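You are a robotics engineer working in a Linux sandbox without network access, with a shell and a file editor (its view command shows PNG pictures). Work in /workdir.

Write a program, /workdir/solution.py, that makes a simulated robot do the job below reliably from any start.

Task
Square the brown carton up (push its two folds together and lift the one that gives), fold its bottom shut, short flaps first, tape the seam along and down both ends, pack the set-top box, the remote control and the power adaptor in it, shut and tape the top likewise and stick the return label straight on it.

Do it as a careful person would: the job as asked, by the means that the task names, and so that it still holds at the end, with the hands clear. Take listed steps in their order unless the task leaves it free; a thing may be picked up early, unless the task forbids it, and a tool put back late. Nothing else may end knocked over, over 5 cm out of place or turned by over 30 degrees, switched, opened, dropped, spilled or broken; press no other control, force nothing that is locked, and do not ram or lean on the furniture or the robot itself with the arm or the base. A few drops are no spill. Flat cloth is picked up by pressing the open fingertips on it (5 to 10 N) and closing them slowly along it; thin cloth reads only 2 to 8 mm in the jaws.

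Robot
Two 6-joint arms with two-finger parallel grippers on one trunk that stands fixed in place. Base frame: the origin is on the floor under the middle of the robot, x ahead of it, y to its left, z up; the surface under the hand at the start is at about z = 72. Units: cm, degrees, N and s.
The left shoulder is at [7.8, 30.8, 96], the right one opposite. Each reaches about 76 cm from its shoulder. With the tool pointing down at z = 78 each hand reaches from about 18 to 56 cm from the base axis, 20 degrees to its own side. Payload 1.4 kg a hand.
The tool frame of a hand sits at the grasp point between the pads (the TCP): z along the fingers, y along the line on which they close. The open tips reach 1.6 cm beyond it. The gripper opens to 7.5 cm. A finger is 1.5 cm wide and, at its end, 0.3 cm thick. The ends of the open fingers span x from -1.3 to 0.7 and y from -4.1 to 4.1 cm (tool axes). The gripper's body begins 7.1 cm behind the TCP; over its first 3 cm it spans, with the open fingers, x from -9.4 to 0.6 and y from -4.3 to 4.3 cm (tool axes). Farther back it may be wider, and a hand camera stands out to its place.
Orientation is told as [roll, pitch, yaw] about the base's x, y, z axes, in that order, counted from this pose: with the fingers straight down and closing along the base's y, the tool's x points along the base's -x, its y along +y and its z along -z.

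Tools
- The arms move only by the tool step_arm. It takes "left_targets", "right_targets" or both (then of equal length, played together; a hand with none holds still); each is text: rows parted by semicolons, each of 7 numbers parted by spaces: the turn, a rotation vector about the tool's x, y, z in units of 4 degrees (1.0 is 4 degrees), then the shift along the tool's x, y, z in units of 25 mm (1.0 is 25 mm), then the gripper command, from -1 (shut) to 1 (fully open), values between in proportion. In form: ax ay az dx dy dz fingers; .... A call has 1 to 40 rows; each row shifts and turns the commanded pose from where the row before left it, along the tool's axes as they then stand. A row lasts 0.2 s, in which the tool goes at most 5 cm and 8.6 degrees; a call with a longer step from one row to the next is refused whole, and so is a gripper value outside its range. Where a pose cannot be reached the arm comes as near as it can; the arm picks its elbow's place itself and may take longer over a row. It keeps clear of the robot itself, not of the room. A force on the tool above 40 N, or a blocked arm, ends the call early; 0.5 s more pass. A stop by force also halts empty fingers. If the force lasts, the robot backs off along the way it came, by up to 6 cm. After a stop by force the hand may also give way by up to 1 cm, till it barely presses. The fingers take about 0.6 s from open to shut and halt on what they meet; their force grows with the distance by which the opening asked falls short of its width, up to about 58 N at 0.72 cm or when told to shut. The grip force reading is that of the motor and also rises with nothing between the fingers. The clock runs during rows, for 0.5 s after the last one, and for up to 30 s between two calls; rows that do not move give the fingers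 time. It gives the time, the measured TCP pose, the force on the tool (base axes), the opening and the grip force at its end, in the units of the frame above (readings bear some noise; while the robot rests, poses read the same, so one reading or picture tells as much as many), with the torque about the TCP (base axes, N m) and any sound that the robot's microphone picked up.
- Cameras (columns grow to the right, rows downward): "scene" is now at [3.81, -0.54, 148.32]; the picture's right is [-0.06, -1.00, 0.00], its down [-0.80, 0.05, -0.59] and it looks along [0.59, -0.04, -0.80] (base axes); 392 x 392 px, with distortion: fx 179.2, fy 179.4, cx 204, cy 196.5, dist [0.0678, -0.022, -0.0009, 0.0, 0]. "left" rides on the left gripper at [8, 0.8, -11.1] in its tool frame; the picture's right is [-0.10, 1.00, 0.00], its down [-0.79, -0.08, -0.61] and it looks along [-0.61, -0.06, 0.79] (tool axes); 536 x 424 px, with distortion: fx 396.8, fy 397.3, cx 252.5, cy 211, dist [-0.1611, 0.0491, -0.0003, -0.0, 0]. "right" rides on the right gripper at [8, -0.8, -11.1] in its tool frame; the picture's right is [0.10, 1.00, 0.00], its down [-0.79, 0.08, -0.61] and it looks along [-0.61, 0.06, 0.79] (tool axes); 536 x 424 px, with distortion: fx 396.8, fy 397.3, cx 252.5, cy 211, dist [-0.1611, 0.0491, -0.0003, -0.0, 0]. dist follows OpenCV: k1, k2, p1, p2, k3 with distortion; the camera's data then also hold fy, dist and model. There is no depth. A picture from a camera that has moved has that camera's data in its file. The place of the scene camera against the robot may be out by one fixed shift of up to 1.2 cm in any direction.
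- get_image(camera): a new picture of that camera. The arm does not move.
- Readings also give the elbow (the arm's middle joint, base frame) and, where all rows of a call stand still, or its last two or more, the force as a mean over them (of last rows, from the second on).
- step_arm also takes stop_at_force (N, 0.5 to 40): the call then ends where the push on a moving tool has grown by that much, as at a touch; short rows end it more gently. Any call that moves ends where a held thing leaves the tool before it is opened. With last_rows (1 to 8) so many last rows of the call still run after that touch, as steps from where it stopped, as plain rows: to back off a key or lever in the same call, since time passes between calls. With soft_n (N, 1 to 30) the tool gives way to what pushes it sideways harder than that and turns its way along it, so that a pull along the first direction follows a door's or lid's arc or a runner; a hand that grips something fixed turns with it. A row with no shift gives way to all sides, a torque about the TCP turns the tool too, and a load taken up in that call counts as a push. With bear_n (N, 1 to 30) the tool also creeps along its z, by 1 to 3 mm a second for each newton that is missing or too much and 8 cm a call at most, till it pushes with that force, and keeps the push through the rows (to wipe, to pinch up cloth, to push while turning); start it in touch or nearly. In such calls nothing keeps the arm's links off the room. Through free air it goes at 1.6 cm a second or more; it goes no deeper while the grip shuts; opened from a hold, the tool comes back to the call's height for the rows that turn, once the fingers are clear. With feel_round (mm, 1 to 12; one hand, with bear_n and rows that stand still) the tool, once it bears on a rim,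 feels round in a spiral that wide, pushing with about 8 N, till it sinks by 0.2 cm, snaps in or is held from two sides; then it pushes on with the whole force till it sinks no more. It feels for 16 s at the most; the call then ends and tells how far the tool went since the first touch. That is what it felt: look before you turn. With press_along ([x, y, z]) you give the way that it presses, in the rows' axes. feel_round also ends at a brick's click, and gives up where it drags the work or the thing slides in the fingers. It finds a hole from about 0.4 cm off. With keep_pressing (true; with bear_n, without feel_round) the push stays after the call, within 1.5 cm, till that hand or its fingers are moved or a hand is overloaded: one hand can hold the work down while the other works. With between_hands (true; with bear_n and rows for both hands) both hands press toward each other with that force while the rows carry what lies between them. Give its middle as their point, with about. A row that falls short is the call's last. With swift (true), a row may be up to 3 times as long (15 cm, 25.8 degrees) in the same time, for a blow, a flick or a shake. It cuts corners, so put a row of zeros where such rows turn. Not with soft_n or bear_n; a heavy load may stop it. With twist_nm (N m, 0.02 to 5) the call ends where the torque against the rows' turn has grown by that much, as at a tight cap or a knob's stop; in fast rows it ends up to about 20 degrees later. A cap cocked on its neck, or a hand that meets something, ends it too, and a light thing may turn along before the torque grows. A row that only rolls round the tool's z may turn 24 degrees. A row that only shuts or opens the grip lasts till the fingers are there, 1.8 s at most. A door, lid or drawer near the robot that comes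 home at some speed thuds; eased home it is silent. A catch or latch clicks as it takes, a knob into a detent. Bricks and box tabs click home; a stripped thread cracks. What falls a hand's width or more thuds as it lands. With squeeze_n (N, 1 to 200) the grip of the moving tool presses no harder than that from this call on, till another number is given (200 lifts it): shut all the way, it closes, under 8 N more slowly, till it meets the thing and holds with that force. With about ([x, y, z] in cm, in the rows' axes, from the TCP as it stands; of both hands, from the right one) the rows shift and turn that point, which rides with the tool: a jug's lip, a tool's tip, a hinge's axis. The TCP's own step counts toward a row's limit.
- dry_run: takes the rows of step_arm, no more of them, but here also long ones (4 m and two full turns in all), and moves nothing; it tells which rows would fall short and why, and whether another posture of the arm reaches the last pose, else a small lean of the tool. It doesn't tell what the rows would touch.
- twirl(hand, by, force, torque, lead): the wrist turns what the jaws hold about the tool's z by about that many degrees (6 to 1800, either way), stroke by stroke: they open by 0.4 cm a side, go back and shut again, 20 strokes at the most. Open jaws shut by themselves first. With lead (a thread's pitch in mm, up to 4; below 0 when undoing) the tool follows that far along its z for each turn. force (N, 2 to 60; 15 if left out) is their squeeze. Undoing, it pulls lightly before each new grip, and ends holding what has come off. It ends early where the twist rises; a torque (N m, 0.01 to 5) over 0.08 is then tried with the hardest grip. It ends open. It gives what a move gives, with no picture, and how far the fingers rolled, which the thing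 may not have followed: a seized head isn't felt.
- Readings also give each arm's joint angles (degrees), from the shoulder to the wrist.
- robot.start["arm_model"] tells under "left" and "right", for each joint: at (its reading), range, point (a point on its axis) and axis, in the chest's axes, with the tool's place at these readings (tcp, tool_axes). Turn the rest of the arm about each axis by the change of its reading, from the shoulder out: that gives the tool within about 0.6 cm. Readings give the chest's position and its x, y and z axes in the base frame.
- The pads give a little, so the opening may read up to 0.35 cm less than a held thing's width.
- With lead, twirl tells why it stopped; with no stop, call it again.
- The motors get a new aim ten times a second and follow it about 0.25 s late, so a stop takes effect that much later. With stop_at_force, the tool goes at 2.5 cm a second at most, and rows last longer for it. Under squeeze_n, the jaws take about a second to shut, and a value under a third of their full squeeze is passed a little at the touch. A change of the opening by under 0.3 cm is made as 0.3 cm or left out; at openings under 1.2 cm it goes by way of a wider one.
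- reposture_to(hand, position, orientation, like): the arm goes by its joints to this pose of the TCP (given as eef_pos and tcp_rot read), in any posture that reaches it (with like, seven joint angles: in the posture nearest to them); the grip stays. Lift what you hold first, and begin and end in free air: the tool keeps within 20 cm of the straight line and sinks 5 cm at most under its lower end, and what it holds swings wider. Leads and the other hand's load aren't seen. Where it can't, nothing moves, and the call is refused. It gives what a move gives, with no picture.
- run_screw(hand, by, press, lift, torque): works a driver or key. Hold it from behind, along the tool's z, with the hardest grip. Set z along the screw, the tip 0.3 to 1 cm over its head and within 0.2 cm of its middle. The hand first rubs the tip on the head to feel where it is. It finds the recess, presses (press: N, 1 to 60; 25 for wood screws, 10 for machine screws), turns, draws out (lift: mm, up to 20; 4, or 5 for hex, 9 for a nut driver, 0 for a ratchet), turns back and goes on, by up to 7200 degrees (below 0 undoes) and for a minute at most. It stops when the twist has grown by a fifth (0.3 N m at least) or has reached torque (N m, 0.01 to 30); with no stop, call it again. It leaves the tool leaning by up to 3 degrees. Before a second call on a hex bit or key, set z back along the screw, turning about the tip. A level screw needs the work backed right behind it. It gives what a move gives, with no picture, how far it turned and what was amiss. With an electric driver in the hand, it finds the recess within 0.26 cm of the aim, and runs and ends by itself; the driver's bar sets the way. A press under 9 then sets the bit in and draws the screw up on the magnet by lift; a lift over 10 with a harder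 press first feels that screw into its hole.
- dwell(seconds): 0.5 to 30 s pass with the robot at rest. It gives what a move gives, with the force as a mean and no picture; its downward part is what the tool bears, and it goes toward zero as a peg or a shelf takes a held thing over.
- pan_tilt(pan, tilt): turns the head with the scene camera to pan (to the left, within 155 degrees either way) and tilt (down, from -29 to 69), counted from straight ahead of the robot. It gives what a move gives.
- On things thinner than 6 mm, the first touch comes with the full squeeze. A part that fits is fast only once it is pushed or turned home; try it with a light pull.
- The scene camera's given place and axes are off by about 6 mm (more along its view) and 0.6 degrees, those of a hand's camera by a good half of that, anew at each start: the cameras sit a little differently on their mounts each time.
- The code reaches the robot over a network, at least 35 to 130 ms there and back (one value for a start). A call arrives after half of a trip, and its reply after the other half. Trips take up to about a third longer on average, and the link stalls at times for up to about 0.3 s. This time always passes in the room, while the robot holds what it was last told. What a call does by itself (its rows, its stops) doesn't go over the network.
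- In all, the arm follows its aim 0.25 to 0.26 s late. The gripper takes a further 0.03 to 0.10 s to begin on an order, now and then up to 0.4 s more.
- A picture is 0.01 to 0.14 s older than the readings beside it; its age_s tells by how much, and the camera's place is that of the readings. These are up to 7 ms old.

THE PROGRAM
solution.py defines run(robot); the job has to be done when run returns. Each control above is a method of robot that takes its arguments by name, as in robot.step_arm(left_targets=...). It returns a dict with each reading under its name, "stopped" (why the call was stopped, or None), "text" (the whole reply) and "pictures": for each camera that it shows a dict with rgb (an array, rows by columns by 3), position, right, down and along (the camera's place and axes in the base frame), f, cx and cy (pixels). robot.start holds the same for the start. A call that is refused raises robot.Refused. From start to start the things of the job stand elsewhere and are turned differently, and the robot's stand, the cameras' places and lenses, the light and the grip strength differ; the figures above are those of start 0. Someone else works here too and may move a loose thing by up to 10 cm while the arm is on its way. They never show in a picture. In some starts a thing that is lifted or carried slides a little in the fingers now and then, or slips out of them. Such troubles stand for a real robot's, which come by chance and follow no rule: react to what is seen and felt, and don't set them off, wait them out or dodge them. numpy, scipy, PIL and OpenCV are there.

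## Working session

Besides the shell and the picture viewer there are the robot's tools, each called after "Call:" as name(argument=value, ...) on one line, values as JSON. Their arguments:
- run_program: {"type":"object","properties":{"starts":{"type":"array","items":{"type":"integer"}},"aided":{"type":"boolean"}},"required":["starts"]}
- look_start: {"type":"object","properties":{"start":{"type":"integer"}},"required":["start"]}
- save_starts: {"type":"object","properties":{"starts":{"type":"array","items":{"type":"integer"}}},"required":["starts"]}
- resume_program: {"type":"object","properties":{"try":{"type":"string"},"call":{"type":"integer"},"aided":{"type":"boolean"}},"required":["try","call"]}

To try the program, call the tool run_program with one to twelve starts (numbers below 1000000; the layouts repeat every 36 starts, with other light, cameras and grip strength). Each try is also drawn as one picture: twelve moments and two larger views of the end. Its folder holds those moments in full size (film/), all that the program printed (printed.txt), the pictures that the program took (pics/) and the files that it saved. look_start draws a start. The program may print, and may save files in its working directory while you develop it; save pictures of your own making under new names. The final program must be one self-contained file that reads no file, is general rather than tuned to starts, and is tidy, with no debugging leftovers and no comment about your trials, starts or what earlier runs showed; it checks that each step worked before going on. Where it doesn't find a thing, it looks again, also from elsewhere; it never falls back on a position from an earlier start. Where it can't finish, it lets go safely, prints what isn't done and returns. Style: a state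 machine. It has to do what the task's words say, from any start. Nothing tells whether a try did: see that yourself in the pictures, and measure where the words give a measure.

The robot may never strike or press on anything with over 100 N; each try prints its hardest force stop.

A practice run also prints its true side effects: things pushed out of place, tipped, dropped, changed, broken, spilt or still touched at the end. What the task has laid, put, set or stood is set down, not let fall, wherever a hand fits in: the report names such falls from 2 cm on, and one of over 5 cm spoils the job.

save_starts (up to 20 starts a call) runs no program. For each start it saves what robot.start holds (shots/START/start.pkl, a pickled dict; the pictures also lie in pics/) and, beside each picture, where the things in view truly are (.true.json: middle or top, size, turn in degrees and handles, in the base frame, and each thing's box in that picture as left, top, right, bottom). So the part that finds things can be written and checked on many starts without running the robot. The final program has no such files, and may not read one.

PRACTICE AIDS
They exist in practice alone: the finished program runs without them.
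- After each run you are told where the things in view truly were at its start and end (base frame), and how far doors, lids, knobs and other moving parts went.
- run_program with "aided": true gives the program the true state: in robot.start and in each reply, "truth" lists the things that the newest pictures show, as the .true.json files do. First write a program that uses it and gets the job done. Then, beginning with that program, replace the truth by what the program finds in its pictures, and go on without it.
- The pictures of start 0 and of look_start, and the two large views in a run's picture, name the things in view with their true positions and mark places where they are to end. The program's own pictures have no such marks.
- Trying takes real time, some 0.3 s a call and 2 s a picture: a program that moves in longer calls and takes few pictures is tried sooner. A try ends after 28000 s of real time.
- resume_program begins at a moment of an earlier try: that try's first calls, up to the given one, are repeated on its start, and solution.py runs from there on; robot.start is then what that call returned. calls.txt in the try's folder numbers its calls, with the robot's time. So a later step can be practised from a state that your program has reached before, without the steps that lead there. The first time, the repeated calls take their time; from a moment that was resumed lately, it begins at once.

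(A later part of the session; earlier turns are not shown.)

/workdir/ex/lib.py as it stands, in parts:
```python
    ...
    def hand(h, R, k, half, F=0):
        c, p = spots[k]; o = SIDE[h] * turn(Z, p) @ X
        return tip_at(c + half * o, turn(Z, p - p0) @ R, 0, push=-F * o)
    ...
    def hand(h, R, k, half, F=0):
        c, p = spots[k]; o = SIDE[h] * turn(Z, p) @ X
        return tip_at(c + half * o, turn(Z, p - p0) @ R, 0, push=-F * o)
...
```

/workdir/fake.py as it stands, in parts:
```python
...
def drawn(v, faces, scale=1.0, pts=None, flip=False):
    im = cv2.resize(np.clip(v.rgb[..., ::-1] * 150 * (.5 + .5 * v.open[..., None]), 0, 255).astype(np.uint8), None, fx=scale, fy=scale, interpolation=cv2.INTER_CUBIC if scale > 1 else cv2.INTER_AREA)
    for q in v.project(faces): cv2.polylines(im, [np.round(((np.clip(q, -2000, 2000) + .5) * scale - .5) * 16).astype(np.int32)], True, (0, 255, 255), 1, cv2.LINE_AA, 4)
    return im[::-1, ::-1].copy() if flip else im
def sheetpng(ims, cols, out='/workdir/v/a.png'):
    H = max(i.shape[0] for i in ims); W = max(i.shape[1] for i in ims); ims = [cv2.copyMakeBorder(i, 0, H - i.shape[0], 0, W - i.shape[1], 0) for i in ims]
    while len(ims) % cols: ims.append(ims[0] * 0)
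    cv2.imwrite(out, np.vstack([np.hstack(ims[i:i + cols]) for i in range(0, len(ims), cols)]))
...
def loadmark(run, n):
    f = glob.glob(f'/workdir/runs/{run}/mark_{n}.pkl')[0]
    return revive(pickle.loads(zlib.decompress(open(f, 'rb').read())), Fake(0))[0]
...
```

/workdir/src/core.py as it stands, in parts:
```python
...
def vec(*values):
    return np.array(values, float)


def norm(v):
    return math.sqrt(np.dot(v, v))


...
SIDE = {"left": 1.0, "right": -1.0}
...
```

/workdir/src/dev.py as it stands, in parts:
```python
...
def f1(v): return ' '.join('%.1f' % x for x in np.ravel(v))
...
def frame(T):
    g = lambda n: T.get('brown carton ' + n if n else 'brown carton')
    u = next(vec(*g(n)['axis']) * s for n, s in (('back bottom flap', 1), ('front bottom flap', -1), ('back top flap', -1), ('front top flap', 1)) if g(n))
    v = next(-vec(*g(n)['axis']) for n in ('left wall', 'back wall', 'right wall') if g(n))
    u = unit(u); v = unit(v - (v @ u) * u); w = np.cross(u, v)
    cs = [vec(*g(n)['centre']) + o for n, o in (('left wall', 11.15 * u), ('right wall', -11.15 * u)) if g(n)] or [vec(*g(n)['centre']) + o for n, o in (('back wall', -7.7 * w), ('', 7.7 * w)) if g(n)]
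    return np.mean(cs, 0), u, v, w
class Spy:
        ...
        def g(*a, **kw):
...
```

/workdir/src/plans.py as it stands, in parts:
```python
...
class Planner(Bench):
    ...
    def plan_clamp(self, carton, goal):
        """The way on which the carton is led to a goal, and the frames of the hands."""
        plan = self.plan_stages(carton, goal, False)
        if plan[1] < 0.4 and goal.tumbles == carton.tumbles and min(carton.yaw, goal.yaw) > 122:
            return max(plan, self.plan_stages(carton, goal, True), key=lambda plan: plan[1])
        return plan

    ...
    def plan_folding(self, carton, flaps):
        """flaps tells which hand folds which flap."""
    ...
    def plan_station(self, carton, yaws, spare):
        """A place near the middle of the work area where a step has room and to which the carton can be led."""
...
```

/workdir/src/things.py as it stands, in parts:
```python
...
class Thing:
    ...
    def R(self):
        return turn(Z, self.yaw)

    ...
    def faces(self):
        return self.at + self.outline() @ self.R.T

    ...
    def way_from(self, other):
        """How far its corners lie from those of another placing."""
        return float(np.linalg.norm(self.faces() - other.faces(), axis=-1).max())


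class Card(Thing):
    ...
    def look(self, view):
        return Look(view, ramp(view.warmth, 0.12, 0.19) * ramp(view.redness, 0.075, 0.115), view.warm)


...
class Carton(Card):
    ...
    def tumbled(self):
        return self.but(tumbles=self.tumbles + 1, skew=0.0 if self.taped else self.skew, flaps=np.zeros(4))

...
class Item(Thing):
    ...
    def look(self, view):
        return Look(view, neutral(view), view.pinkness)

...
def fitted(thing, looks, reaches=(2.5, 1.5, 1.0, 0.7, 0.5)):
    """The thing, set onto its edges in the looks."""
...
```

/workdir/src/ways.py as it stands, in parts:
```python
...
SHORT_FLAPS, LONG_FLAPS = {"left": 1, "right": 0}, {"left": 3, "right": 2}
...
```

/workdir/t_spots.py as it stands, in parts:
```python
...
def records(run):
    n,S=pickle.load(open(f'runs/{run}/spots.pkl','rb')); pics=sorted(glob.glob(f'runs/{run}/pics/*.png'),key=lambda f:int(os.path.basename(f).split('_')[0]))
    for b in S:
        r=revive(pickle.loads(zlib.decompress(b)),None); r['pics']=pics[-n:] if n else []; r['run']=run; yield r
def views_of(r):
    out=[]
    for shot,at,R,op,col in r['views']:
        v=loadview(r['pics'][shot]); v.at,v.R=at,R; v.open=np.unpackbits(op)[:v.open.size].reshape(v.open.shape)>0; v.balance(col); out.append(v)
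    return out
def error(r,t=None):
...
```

View /workdir/runs/166_start19/film.png

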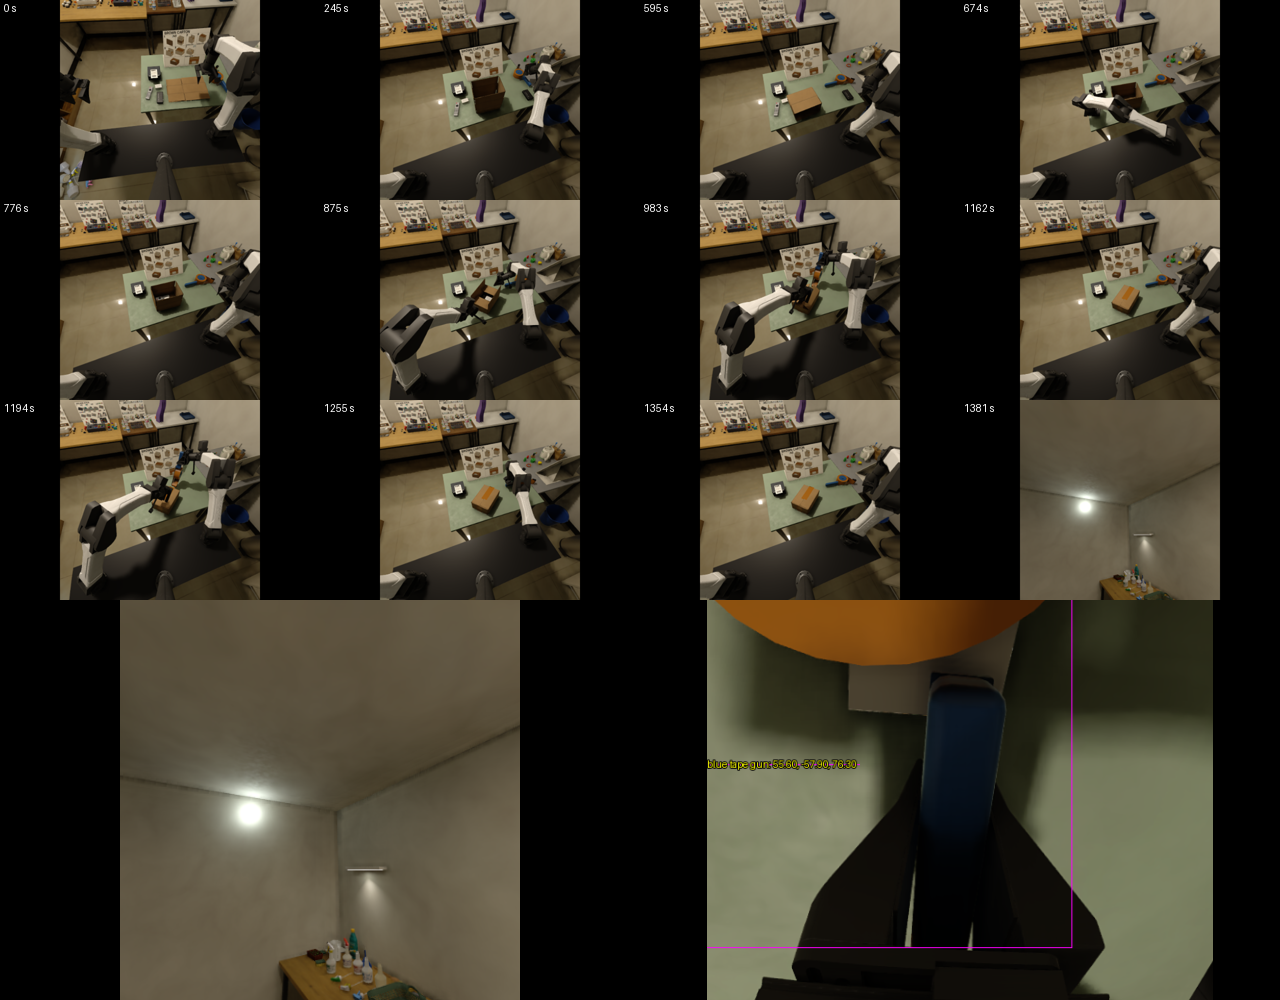

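```bash
cd /workdir && sed -n '/^class Look/,$p' src/cam.py; cat > t_x.py <<'E'
from t_spots import *
ims=[]
for run in ('161_start14','166_start15','166_start17','166_start18','166_start19','166_start28'):
    out=[]; rs=[r for r in records(run) if isinstance(r['found'],Gun) and r['state']=='tape' and len(r['views'])>1]
    for k,r in enumerate(rs[1::2]):
        vs=views_of(r); g=r['found']; h=fitted(g,[g.look(vs[1])]); s=fitted(g,[g.look(vs[0])])
        out.append('%d hand[%s] sc[%s]'%(r['n'],f1((g.R.T@(h.at-g.at))[:2]),f1((g.R.T@(s.at-g.at))[:2])))
        if k==(1 if run[-2:] in('18','19') else 0): ims.append(drawn(vs[1],g.faces(),.7))
    print(run,' | '.join(out))
sheetpng(ims,3)
E
OMP_NUM_THREADS=1 python t_x.py
```

```text
class Look:
    """How a kind of thing shows in a view: how like it each pixel is, and a measure that steps at its edge.

    If only its first few faces are sure to look so, the others count neither for nor against it."""

    def __init__(self, view, likeness, contrast, sure=None):
        self.view, self.likeness, self.contrast, self.sure = view, likeness.astype(np.float32), contrast, sure
        self.votes = np.where(view.open, 2 * self.likeness - 1, 0).astype(np.float32)

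    def cover(self, faces):
        return self.view.shape(self.view.project(faces[:self.sure]))

    def score(self, faces):
        """The votes within an outline, weighted by the size of a pixel on the table."""
        return float(self.votes[self.cover(faces)].sum() * ((self.view.at[2] - TABLE) / self.view.focal[0]) ** 2)

    def agreement(self, faces):
        """Which share of an outline is in sight, and how well it is filled by the thing and only just."""
        inside, whole = self.cover(faces), self.view.shape(self.view.project(faces))
        width = 2 * max(2, round(0.08 * math.sqrt(inside.sum()))) + 1
        ring = (cv2.dilate(inside.astype(np.uint8), np.ones((width, width))) > 0) & ~whole & self.view.open
        seen = inside & self.view.open
        filled = self.likeness[seen].sum() / (seen.sum() + self.likeness[ring].sum() + 1)
        return seen.sum() / (inside.sum() + 1), float(filled)

    def edges(self, faces, reach, shares):
        """For points on the outline of faces (camera axes): which are usable, their normals and the edge's pixels."""
        view = self.view
        points = edge_points(faces, shares)
        pixels = view.pixels(points)
        along = view.pixels(points + 0.01 * (np.roll(faces, -1, 1) - faces)[:, :, None]) - pixels
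        normals = along[..., ::-1] * (1, -1) / (np.linalg.norm(along, axis=-1, keepdims=True) + 1e-9)
        inward = view.pixels(points + 0.01 * (faces.mean(1)[:, None, None] - points)) - pixels
        normals *= -np.sign((normals * inward).sum(-1, keepdims=True))
        pixels, normals = pixels.reshape(-1, 2), normals.reshape(-1, 2)
        usable = ~pierces(view.rays(pixels + 0.3 * normals), faces) & (points[..., 2].ravel() > 3)
        usable[len(faces[:self.sure]) * 4 * len(shares):] = False
        offsets = np.arange(-reach - 3, reach + 3.1, 0.5)
        lines = pixels[:, None] + offsets[:, None] * normals[:, None]
        like, contrast, seen = (sample(image, lines) for image in (self.likeness, self.contrast, view.open))
        window = lambda image, a, b: sum(image[:, 6 + k:len(offsets) - 6 + k] for k in range(a, b + 1)) / (b - a + 1)
        step = np.maximum(window(contrast, -3, -1) - window(contrast, 1, 3), 0)
        gate = ramp(window(like, -6, -2) - window(like, 2, 6), 0.15, 0.6) * (window(seen, -6, 6) > 0.99)
        strength = step * gate / (1 + (offsets[6:-6] / reach) ** 2)
        peak = strength.argmax(1)
        near = np.abs(np.arange(strength.shape[1]) - peak[:, None]) <= 3
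        found = (near * step ** 3 * offsets[6:-6]).sum(1) / ((near * step ** 3).sum(1) + 1e-12)
        usable &= (gate[np.arange(len(peak)), peak] > 0.5) & (strength.max(1) > 0.01) & (seen[:, len(offsets) // 2] > 0.99)
        return usable, normals[usable], (pixels + found[:, None] * normals)[usable]


def edge_points(faces, shares):
    return faces[:, :, None] + shares[:, None] * (np.roll(faces, -1, 1) - faces)[:, :, None]


def pierces(rays, faces):
    """Whether rays from the origin go through any of the parallelograms."""
    frames = np.stack([faces[:, 0], faces[:, 1] - faces[:, 0], faces[:, 3] - faces[:, 0]], -1)
    k = np.einsum("fij,nj->nfi", np.linalg.pinv(frames), rays)
    return ((k[..., 1:] > 0) & (k[..., 1:] < k[..., :1])).all(-1).any(1)


def fit_edges(looks, model, spread, reaches, noise):
    """Fits numbers, each about 0 with its spread, so that the outlines of model(numbers) lie on the looks' edges.

    The model gives faces in each camera's axes. Reach and noise are in cm at the thing. Edge points of a look that
    face the same way share their weight. Returns the numbers and, for each look, how many edge points agree."""
    spread, shares = np.asarray(spread, float), np.linspace(0.06, 0.94, 9)
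    x = np.zeros(len(spread))
    for reach in reaches:
        faces = model(x * spread)
        scales = [look.view.focal[0] / max(8, np.median(f[..., 2])) for look, f in zip(looks, faces)]
        edges = [look.edges(f, max(2, round(reach * scale)), shares) for look, f, scale in zip(looks, faces, scales)]

        def misses(x):
            return [((look.view.pixels(edge_points(f, shares).reshape(-1, 3)[usable]) - target) * normals).sum(1) / scale
                    for look, f, scale, (usable, normals, target) in zip(looks, model(x * spread), scales, edges)]

        miss = np.concatenate(misses(x))
        slope = np.array([np.concatenate(misses(x + 1e-3 * e)) - miss for e in np.eye(len(x))]).T / 1e-3
        alike = np.concatenate([np.exp(-cdist(normals, normals, "sqeuclidean") / 0.1).sum(1) for _, normals, _ in edges])
        share = 2 / np.maximum(alike, 5) / noise ** 2
        step = np.zeros(len(x))
        for width in (2 * reach, reach / 2, reach / 4, reach / 5):
            weight = share / (1 + ((miss + slope @ step) / max(width, 2 * noise)) ** 2) ** 2
            normal = slope.T @ (weight[:, None] * slope) + np.eye(len(x))
            step = -np.linalg.solve(normal, slope.T @ (weight * miss) + x)
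        x = x + step
    return x * spread, [int((np.abs(m) < 0.35).sum()) for m in misses(x)]


PLAN_CORNER, PLAN_STEP, PLAN_SHAPE = vec(100, 45, 0), 0.4, (220, 320)


def plan_spots(z):
    """The places that the pixels of a plan of the table stand for."""
    rows, cols = np.indices(PLAN_SHAPE)
    return level(PLAN_CORNER, z) - PLAN_STEP * (rows[..., None] * X + cols[..., None] * Y)


def plan(view, image, z):
    return sample(image, view.project(plan_spots(z)))


def search_plan(look, outlines, z, allowed):
    """Where on the table an outline fits best. The outlines are faces about a middle: {yaw: (middle, faces)}."""
    view, best = look.view, (-np.inf, None, None)
    votes = plan(view, look.votes, z)
    for yaw, (middle, faces) in outlines.items():
        spots = np.clip((level(middle, z) - view.on_level(view.project(faces), z))[..., 1::-1], -45, 45) / PLAN_STEP
        half = int(np.abs(spots).max()) + 5
        inside = np.zeros((2 * half + 1,) * 2, np.uint8)
        for face in spots:
            cv2.fillConvexPoly(inside, np.round(16 * (face + half)).astype(np.int32), 1, shift=4)
        pattern = 1.5 * inside - 0.5 * cv2.dilate(inside, np.ones((7, 7)))
        score = np.where(allowed, cv2.filter2D(votes, -1, pattern, borderType=cv2.BORDER_CONSTANT), -np.inf)
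        row, col = np.unravel_index(score.argmax(), score.shape)
        if score[row, col] > best[0]:
            best = (score[row, col], PLAN_CORNER - PLAN_STEP * vec(row, col, 0), float(yaw))
    return best[1:]
161_start14 282 hand[-0.5 0.4] sc[0.0 -0.1] | 364 hand[-0.6 0.4] sc[0.0 0.0] | 725 hand[-0.0 0.2] sc[0.1 -0.3] | 748 hand[-0.5 0.4] sc[0.1 -0.1] | 833 hand[-0.7 0.4] sc[0.0 -0.0]
166_start15 280 hand[-0.7 0.1] sc[-0.0 -0.0] | 643 hand[-0.6 0.3] sc[0.0 -0.0]
166_start17 304 hand[0.1 0.1] sc[0.0 -0.3]
166_start18 246 hand[-1.8 0.4] sc[0.3 0.0] | 635 hand[-0.1 0.1] sc[2.0 -0.6]
166_start19 260 hand[0.0 0.1] sc[0.4 0.4] | 596 hand[0.1 0.1] sc[0.4 0.4] | 653 hand[0.2 0.1] sc[-0.3 -0.1] | 744 hand[0.6 0.1] sc[-0.1 -0.2] | 800 hand[0.8 0.1] sc[-0.1 -0.3] | 874 hand[0.0 0.0] sc[-0.7 -0.4]
166_start28 245 hand[0.0 -0.0] sc[0.3 0.0] | 297 hand[0.0 0.0] sc[0.0 -0.3] | 352 hand[0.1 0.1] sc[0.0 0.1] | 384 hand[0.1 0.0] sc[0.1 -0.1] | 415 hand[0.2 0.0] sc[-0.0 -0.2] | 472 hand[0.1 0.0] sc[-0.0 0.5]
```

View /workdir/v/a.png

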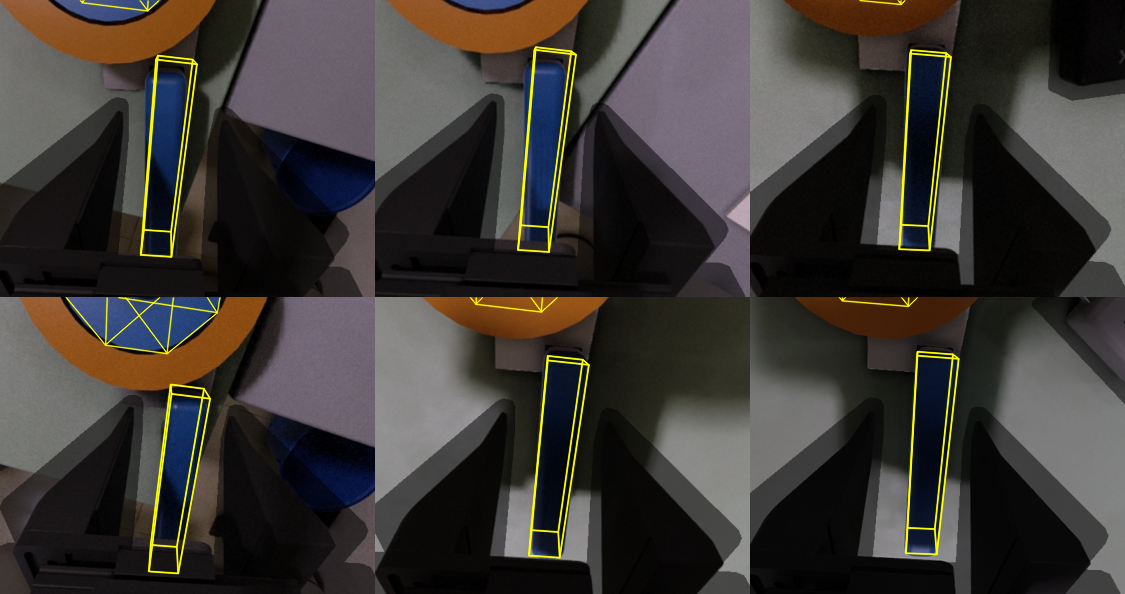

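```bash
cd /workdir && cat > t_x.py <<'E'
from t_spots import *
ims=[]
for r in records('166_start28'):
    if isinstance(r['found'],Carton) and r['state']=='tape':
        e=error(r); print(r['n'],len(r['views']),'e',None if e is None else f1(e),'q%.2f'%r['quality'],'way %.1f'%r['found'].way_from(r['guesses'][0]),end=' | ')
        if len(r['views'])>1 and len(ims)<3:
            vs=views_of(r); ims.append(drawn(vs[1],r['found'].faces(),.7))
            if len(ims)==1: ims.append(drawn(vs[0],r['found'].faces(),2.2)[230:530,280:655])
print()
for r in records('166_start15'):
    if isinstance(r['found'],Label) and r['state'] in('peel','stick'):
        e=error(r); print(r['n'],type(r['found']).__name__,len(r['views']),'e',None if e is None else f1(e),'q%.2f'%r['quality'],'way %.1f'%r['found'].way_from(r['guesses'][0]),'z',r['T'].get('return label',{}).get('centre'))
        if r['n']<760 and len(ims)<9:
            vs=views_of(r); ims.append(drawn(vs[-1],r['found'].faces(),.7) if len(vs)>1 else drawn(vs[0],r['found'].faces(),3)[330:630,300:675])
sheetpng(ims,3)
E
OMP_NUM_THREADS=1 python t_x.py; sed -n '/^class Feeder/,$p' src/things.py
```

```text
235 1 e 0.5 0.5 5.4 q0.82 way 0.2 | 255 2 e -0.1 -0.3 -0.2 q0.74 way 2.3 | 284 1 e 0.5 0.4 4.4 q0.82 way 2.1 | 308 2 e -0.3 -0.6 -2.1 q0.76 way 2.9 | 340 1 e 0.5 0.6 5.5 q0.81 way 3.1 | 364 2 e -0.3 -0.8 -2.7 q0.75 way 3.6 | 374 1 e 0.5 0.5 5.1 q0.82 way 3.5 | 395 2 e -0.4 -0.7 -2.2 q0.76 way 3.2 | 407 1 e 0.4 0.5 5.0 q0.81 way 3.2 | 425 2 e -0.1 -0.3 0.4 q0.76 way 2.1 | 459 1 e 0.4 0.5 5.0 q0.82 way 2.2 | 483 2 e -0.4 -0.8 -3.0 q0.75 way 3.5 | 
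726 Feeder 2 e -5.0 -3.4 1.3 q0.59 way 12.1 z [65.1, 15.7, 72.4]
737 Feeder 2 e -4.8 -2.7 -2.8 q0.47 way 1.4 z [65.1, 15.7, 72.4]
740 Feeder 1 e -5.0 -3.4 1.3 q0.00 way 0.0 z [65.1, 15.7, 72.4]
760 Label 2 e 12.1 -38.7 -36.6 q0.04 way 6.6 z [65.1, 15.7, 72.4]
767 Feeder 2 e -5.4 -7.7 -47.3 q0.52 way 8.6 z [65.1, 15.7, 72.4]
778 Feeder 2 e -6.5 -3.8 -0.4 q0.52 way 7.8 z [65.1, 15.7, 72.4]
789 Feeder 2 e -6.7 -6.4 -34.6 q0.50 way 6.6 z [65.1, 15.7, 72.4]
798 Feeder 2 e -7.0 -6.3 -33.4 q0.50 way 6.6 z [65.1, 15.7, 72.4]
class Feeder(Label):
    """The feeder is known by the label that lies on it."""

    name, yaws, height, spread = "label feeder", range(-90, 90, 4), 79.5, (2.0, 2.0, 5.0)

    def outline(self):
        return np.array([sheet(-5, 5, 3, self.height, self.height)])

    def bulk(self):
        return [Block.between((-2.9, -6, TABLE), (9.2, 6, self.height))]


class Table:
    """The edges of the table and the leaflet that leans at its back."""

    def __init__(self, view):
        spots = plan_spots(TABLE)
        green = view.open & (np.abs(view.pinkness) < 0.05) & (np.abs(view.warmth) < 0.05) & (view.light > 0.55)
        top = spots[patches(plan(view, green, TABLE), 100)]
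        self.front, self.right = np.percentile(top[:, :2], 0.1, axis=0)
        self.back, self.left = np.percentile(top[:, :2], 99.9, axis=0)
        paper = plan(view, neutral(view) * (view.light > 0.6) * view.open, TABLE)
        paper = spots[patches(paper * (self.inside(spots) > 0.5) * (spots[..., 0] > self.front + 38), 150)]
        foot = paper[paper[:, 0] < paper[:, 0].min() + 8]
        board = Block.between((0, foot[:, 1].min() - 1, 0), (24, foot[:, 1].max() + 1, 32))
        self.leaflet = board.placed(vec(foot[:, 0].min() - 0.5, 0, TABLE), turn(Y, 28))

    def inside(self, points):
        """How far points lie within the edges."""
        x, y = points[..., 0], points[..., 1]
        return np.min([x - self.front, self.back - x, self.left - y, y - self.right], 0)


def patches(image, area):
    """The patches of a plan that cover at least so many square centimetres."""
    mask = cv2.morphologyEx((image > 0.5).astype(np.uint8), cv2.MORPH_OPEN, np.ones((4, 4)))
    _, labels, stats, _ = cv2.connectedComponentsWithStats(mask)
    found = (labels > 0) & (stats[labels, cv2.CC_STAT_AREA] * PLAN_STEP ** 2 >= area)
    if not found.any():
        raise Trouble("the table is not in sight")
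    return found


def fitted(thing, looks, reaches=(2.5, 1.5, 1.0, 0.7, 0.5)):
    """The thing, set onto its edges in the looks."""
    def model(numbers):
        faces = thing.shifted(numbers).faces()
        return [look.view.local(faces) for look in looks]

    return thing.shifted(fit_edges(looks, model, thing.spread, reaches, 0.15)[0])


def searched(thing, look, allowed):
    """The thing at the place on the table where it fits a look best."""
    for _ in range(2):
        turned = {yaw: (thing.at, thing.shifted((0, 0, yaw - thing.yaw)).faces()[:look.sure]) for yaw in thing.yaws}
        at, yaw = search_plan(look, turned, thing.height, allowed)
        thing = thing.shifted((*(at - thing.at)[:2], yaw - thing.yaw))
    return thing
```

View /workdir/v/a.png

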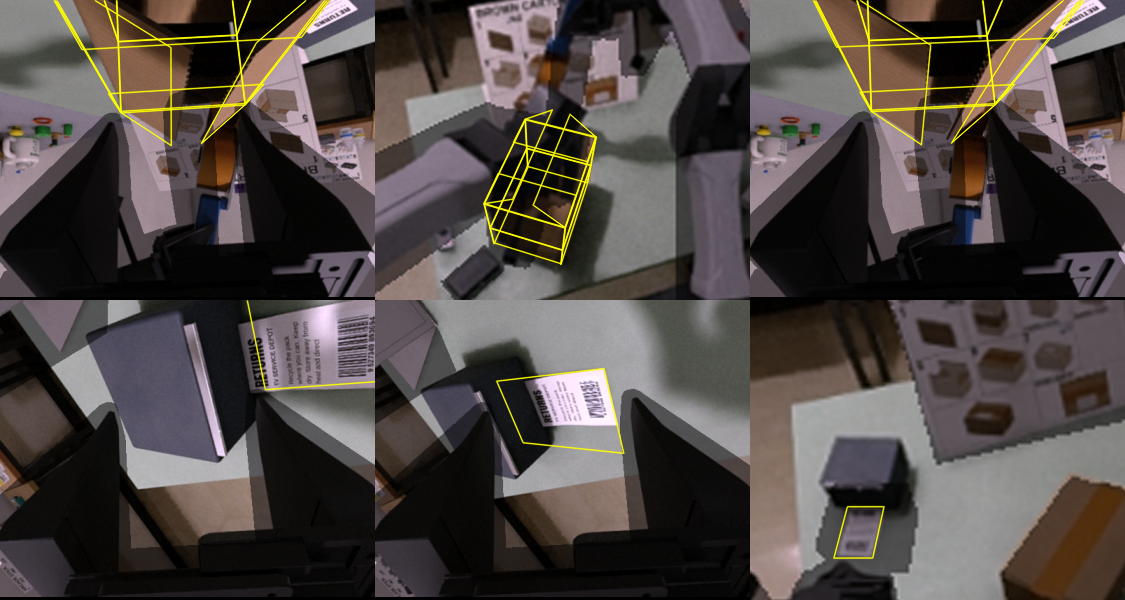

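```bash
cd /workdir && cat > t_x.py <<'E'
from t_spots import *
last=None
for r in records('166_start15'):
    L=r['T'].get('return label')
    if L and (last is None or norm(vec(*L['centre'])-last[1])>.3): print('label',last and last[0],'->',r['n'],r['state'],r['found'].name,L['centre'])
    if L: last=(r['n'],vec(*L['centre']))
    if r['state']=='pack' and isinstance(r['found'],Item) and len(r['views'])>1: print(r['n'],r['found'].name[:3],f1(r['found'].at[:2]),end='; ')
print()
ims=[]
for run,ns in (('166_start63',(147,163)),('161_start27',(118,)),('166_start15',(105,))):
  for n in ns:
    j=loadmark(run,n); c=j.carton
    goal,sp=j.plan_station(c.tumbled(), j.WORK_YAWS, lambda p: j.plan_folding(p, SHORT_FLAPS)[1]); (way,fr),s=j.plan_clamp(c,goal)
    print(run,n,f1(c.at),'%.0f skew %.0f'%(c.yaw,c.skew),'goal',f1(goal.at),goal.yaw,'%.1f %.1f'%(sp,s),[f1(fr[h][:,2]) for h in SIDE],{h:f1(j.arms.offset[h]) for h in SIDE})
for r in records('166_start63'):
    if r['state']=='tumble' and r['n']<200:
        e=error(r); print(r['n'],len(r['views']),'T',r['found'].tumbles,'e',None if e is None else f1(e),'q%.2f'%r['quality'], f1(frame(r['T'])[0]+r['gauge']) if e is not None else '')
        if len(r['views'])>1 and len(ims)<6:
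            vs=views_of(r); ims+=[drawn(v,r['found'].faces(),.7) for v in vs[1:]]+[drawn(vs[0],r['found'].faces(),2.2)[230:530,280:655]]
sheetpng(ims,3)
E
OMP_NUM_THREADS=1 python t_x.py; sed -n "148,178p" runs/166_start63/calls.txt | awk '{printf "%s:%.1f%s ", $1, $2-p, ($4=="step_arm"?"":"i"); p=$2}'
```

```text
label None -> 3 survey carton [71.5, 13.6, 79.5]
407 set 41.5 15.5; 411 set 41.7 15.6; 429 set 38.2 7.6; 433 set 38.0 7.8; label 452 -> 459 pack remote control [67.2, 15.3, 76.3]
459 rem 57.0 17.6; label 459 -> 464 pack remote control [65.1, 15.7, 72.4]
470 rem 46.3 18.2; 473 rem 46.3 18.2; 489 rem 40.0 5.8; 492 rem 40.0 5.8; 517 pow 59.3 9.4; 520 pow 59.2 9.4; 539 pow 39.6 5.9; 544 pow 39.4 5.9; 
166_start63 147 50.4 -10.0 0.0 91 skew 4 goal 47.0 -13.0 0.0 85 0.5 0.5 ['-0.6 -0.8 -0.3', '0.6 -0.8 -0.3'] {'left': '-2.3 0.3 0.8 1.6 -0.9 -1.2', 'right': '0.2 0.5 -0.8 -2.6 -1.5 -2.7'}
166_start63 163 47.0 -13.0 0.0 85 skew 6 goal 47.0 -15.0 0.0 85 0.5 0.8 ['-0.6 -0.7 -0.3', '0.6 -0.8 -0.3'] {'left': '-2.3 0.3 0.8 1.6 -0.9 -1.2', 'right': '0.2 0.5 -0.8 -2.6 -1.5 -2.7'}
161_start27 118 50.7 -11.3 0.0 93 skew 4 goal 47.0 -15.0 0.0 85 0.5 0.8 ['-0.6 -0.7 -0.3', '0.6 -0.8 -0.3'] {'left': '-2.7 -0.1 1.4 1.1 -1.0 -2.2', 'right': '0.7 -0.6 0.3 -3.4 -1.6 -2.4'}
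166_start15 105 48.1 -11.2 0.0 91 skew 3 goal 45.0 -15.0 0.0 85 0.5 1.2 ['-0.7 -0.6 -0.3', '0.6 -0.7 -0.3'] {'left': '-0.2 -0.0 1.0 0.2 -1.9 -0.5', 'right': '-2.1 0.6 -0.3 3.0 -1.9 1.3'}
148 1 T 0 e None q0.92 
149 1 T 0 e None q0.92 
155 3 T 0 e -0.4 -0.2 0.1 q0.94 50.3 -9.9 79.9
164 1 T 0 e 0.0 -0.1 0.4 q0.94 46.4 -14.7 79.9
165 1 T 0 e -0.1 -0.1 0.3 q0.94 46.4 -14.7 79.9
171 3 T 0 e -0.9 -0.3 0.4 q0.94 46.5 -14.6 79.9
179 1 T 0 e -0.1 -0.1 0.4 q0.93 46.4 -15.0 79.9
180 1 T 0 e -0.2 -0.1 0.3 q0.93 46.4 -15.0 79.9
185 3 T 0 e -0.7 -0.2 -0.5 q0.94 46.4 -15.0 79.9
193 1 T 0 e -0.1 -0.1 0.5 q0.93 45.8 -15.0 79.9
194 1 T 0 e -0.0 -0.1 0.4 q0.93 45.8 -15.0 79.9
148:232.6i 149:0.2i 150:6.4 151:0.7 152:0.8 153:0.1i 154:0.0i 155:0.1i 156:1.3 157:0.7 158:0.8 159:2.2 160:3.8 161:3.2 162:2.2 163:4.4 164:0.1i 165:0.2i 166:6.8 167:0.8 168:0.8 169:0.0i 170:0.1i 171:0.1i 172:1.2 173:0.7 174:2.2 175:3.6 176:3.2 177:2.0 178:4.5 
```

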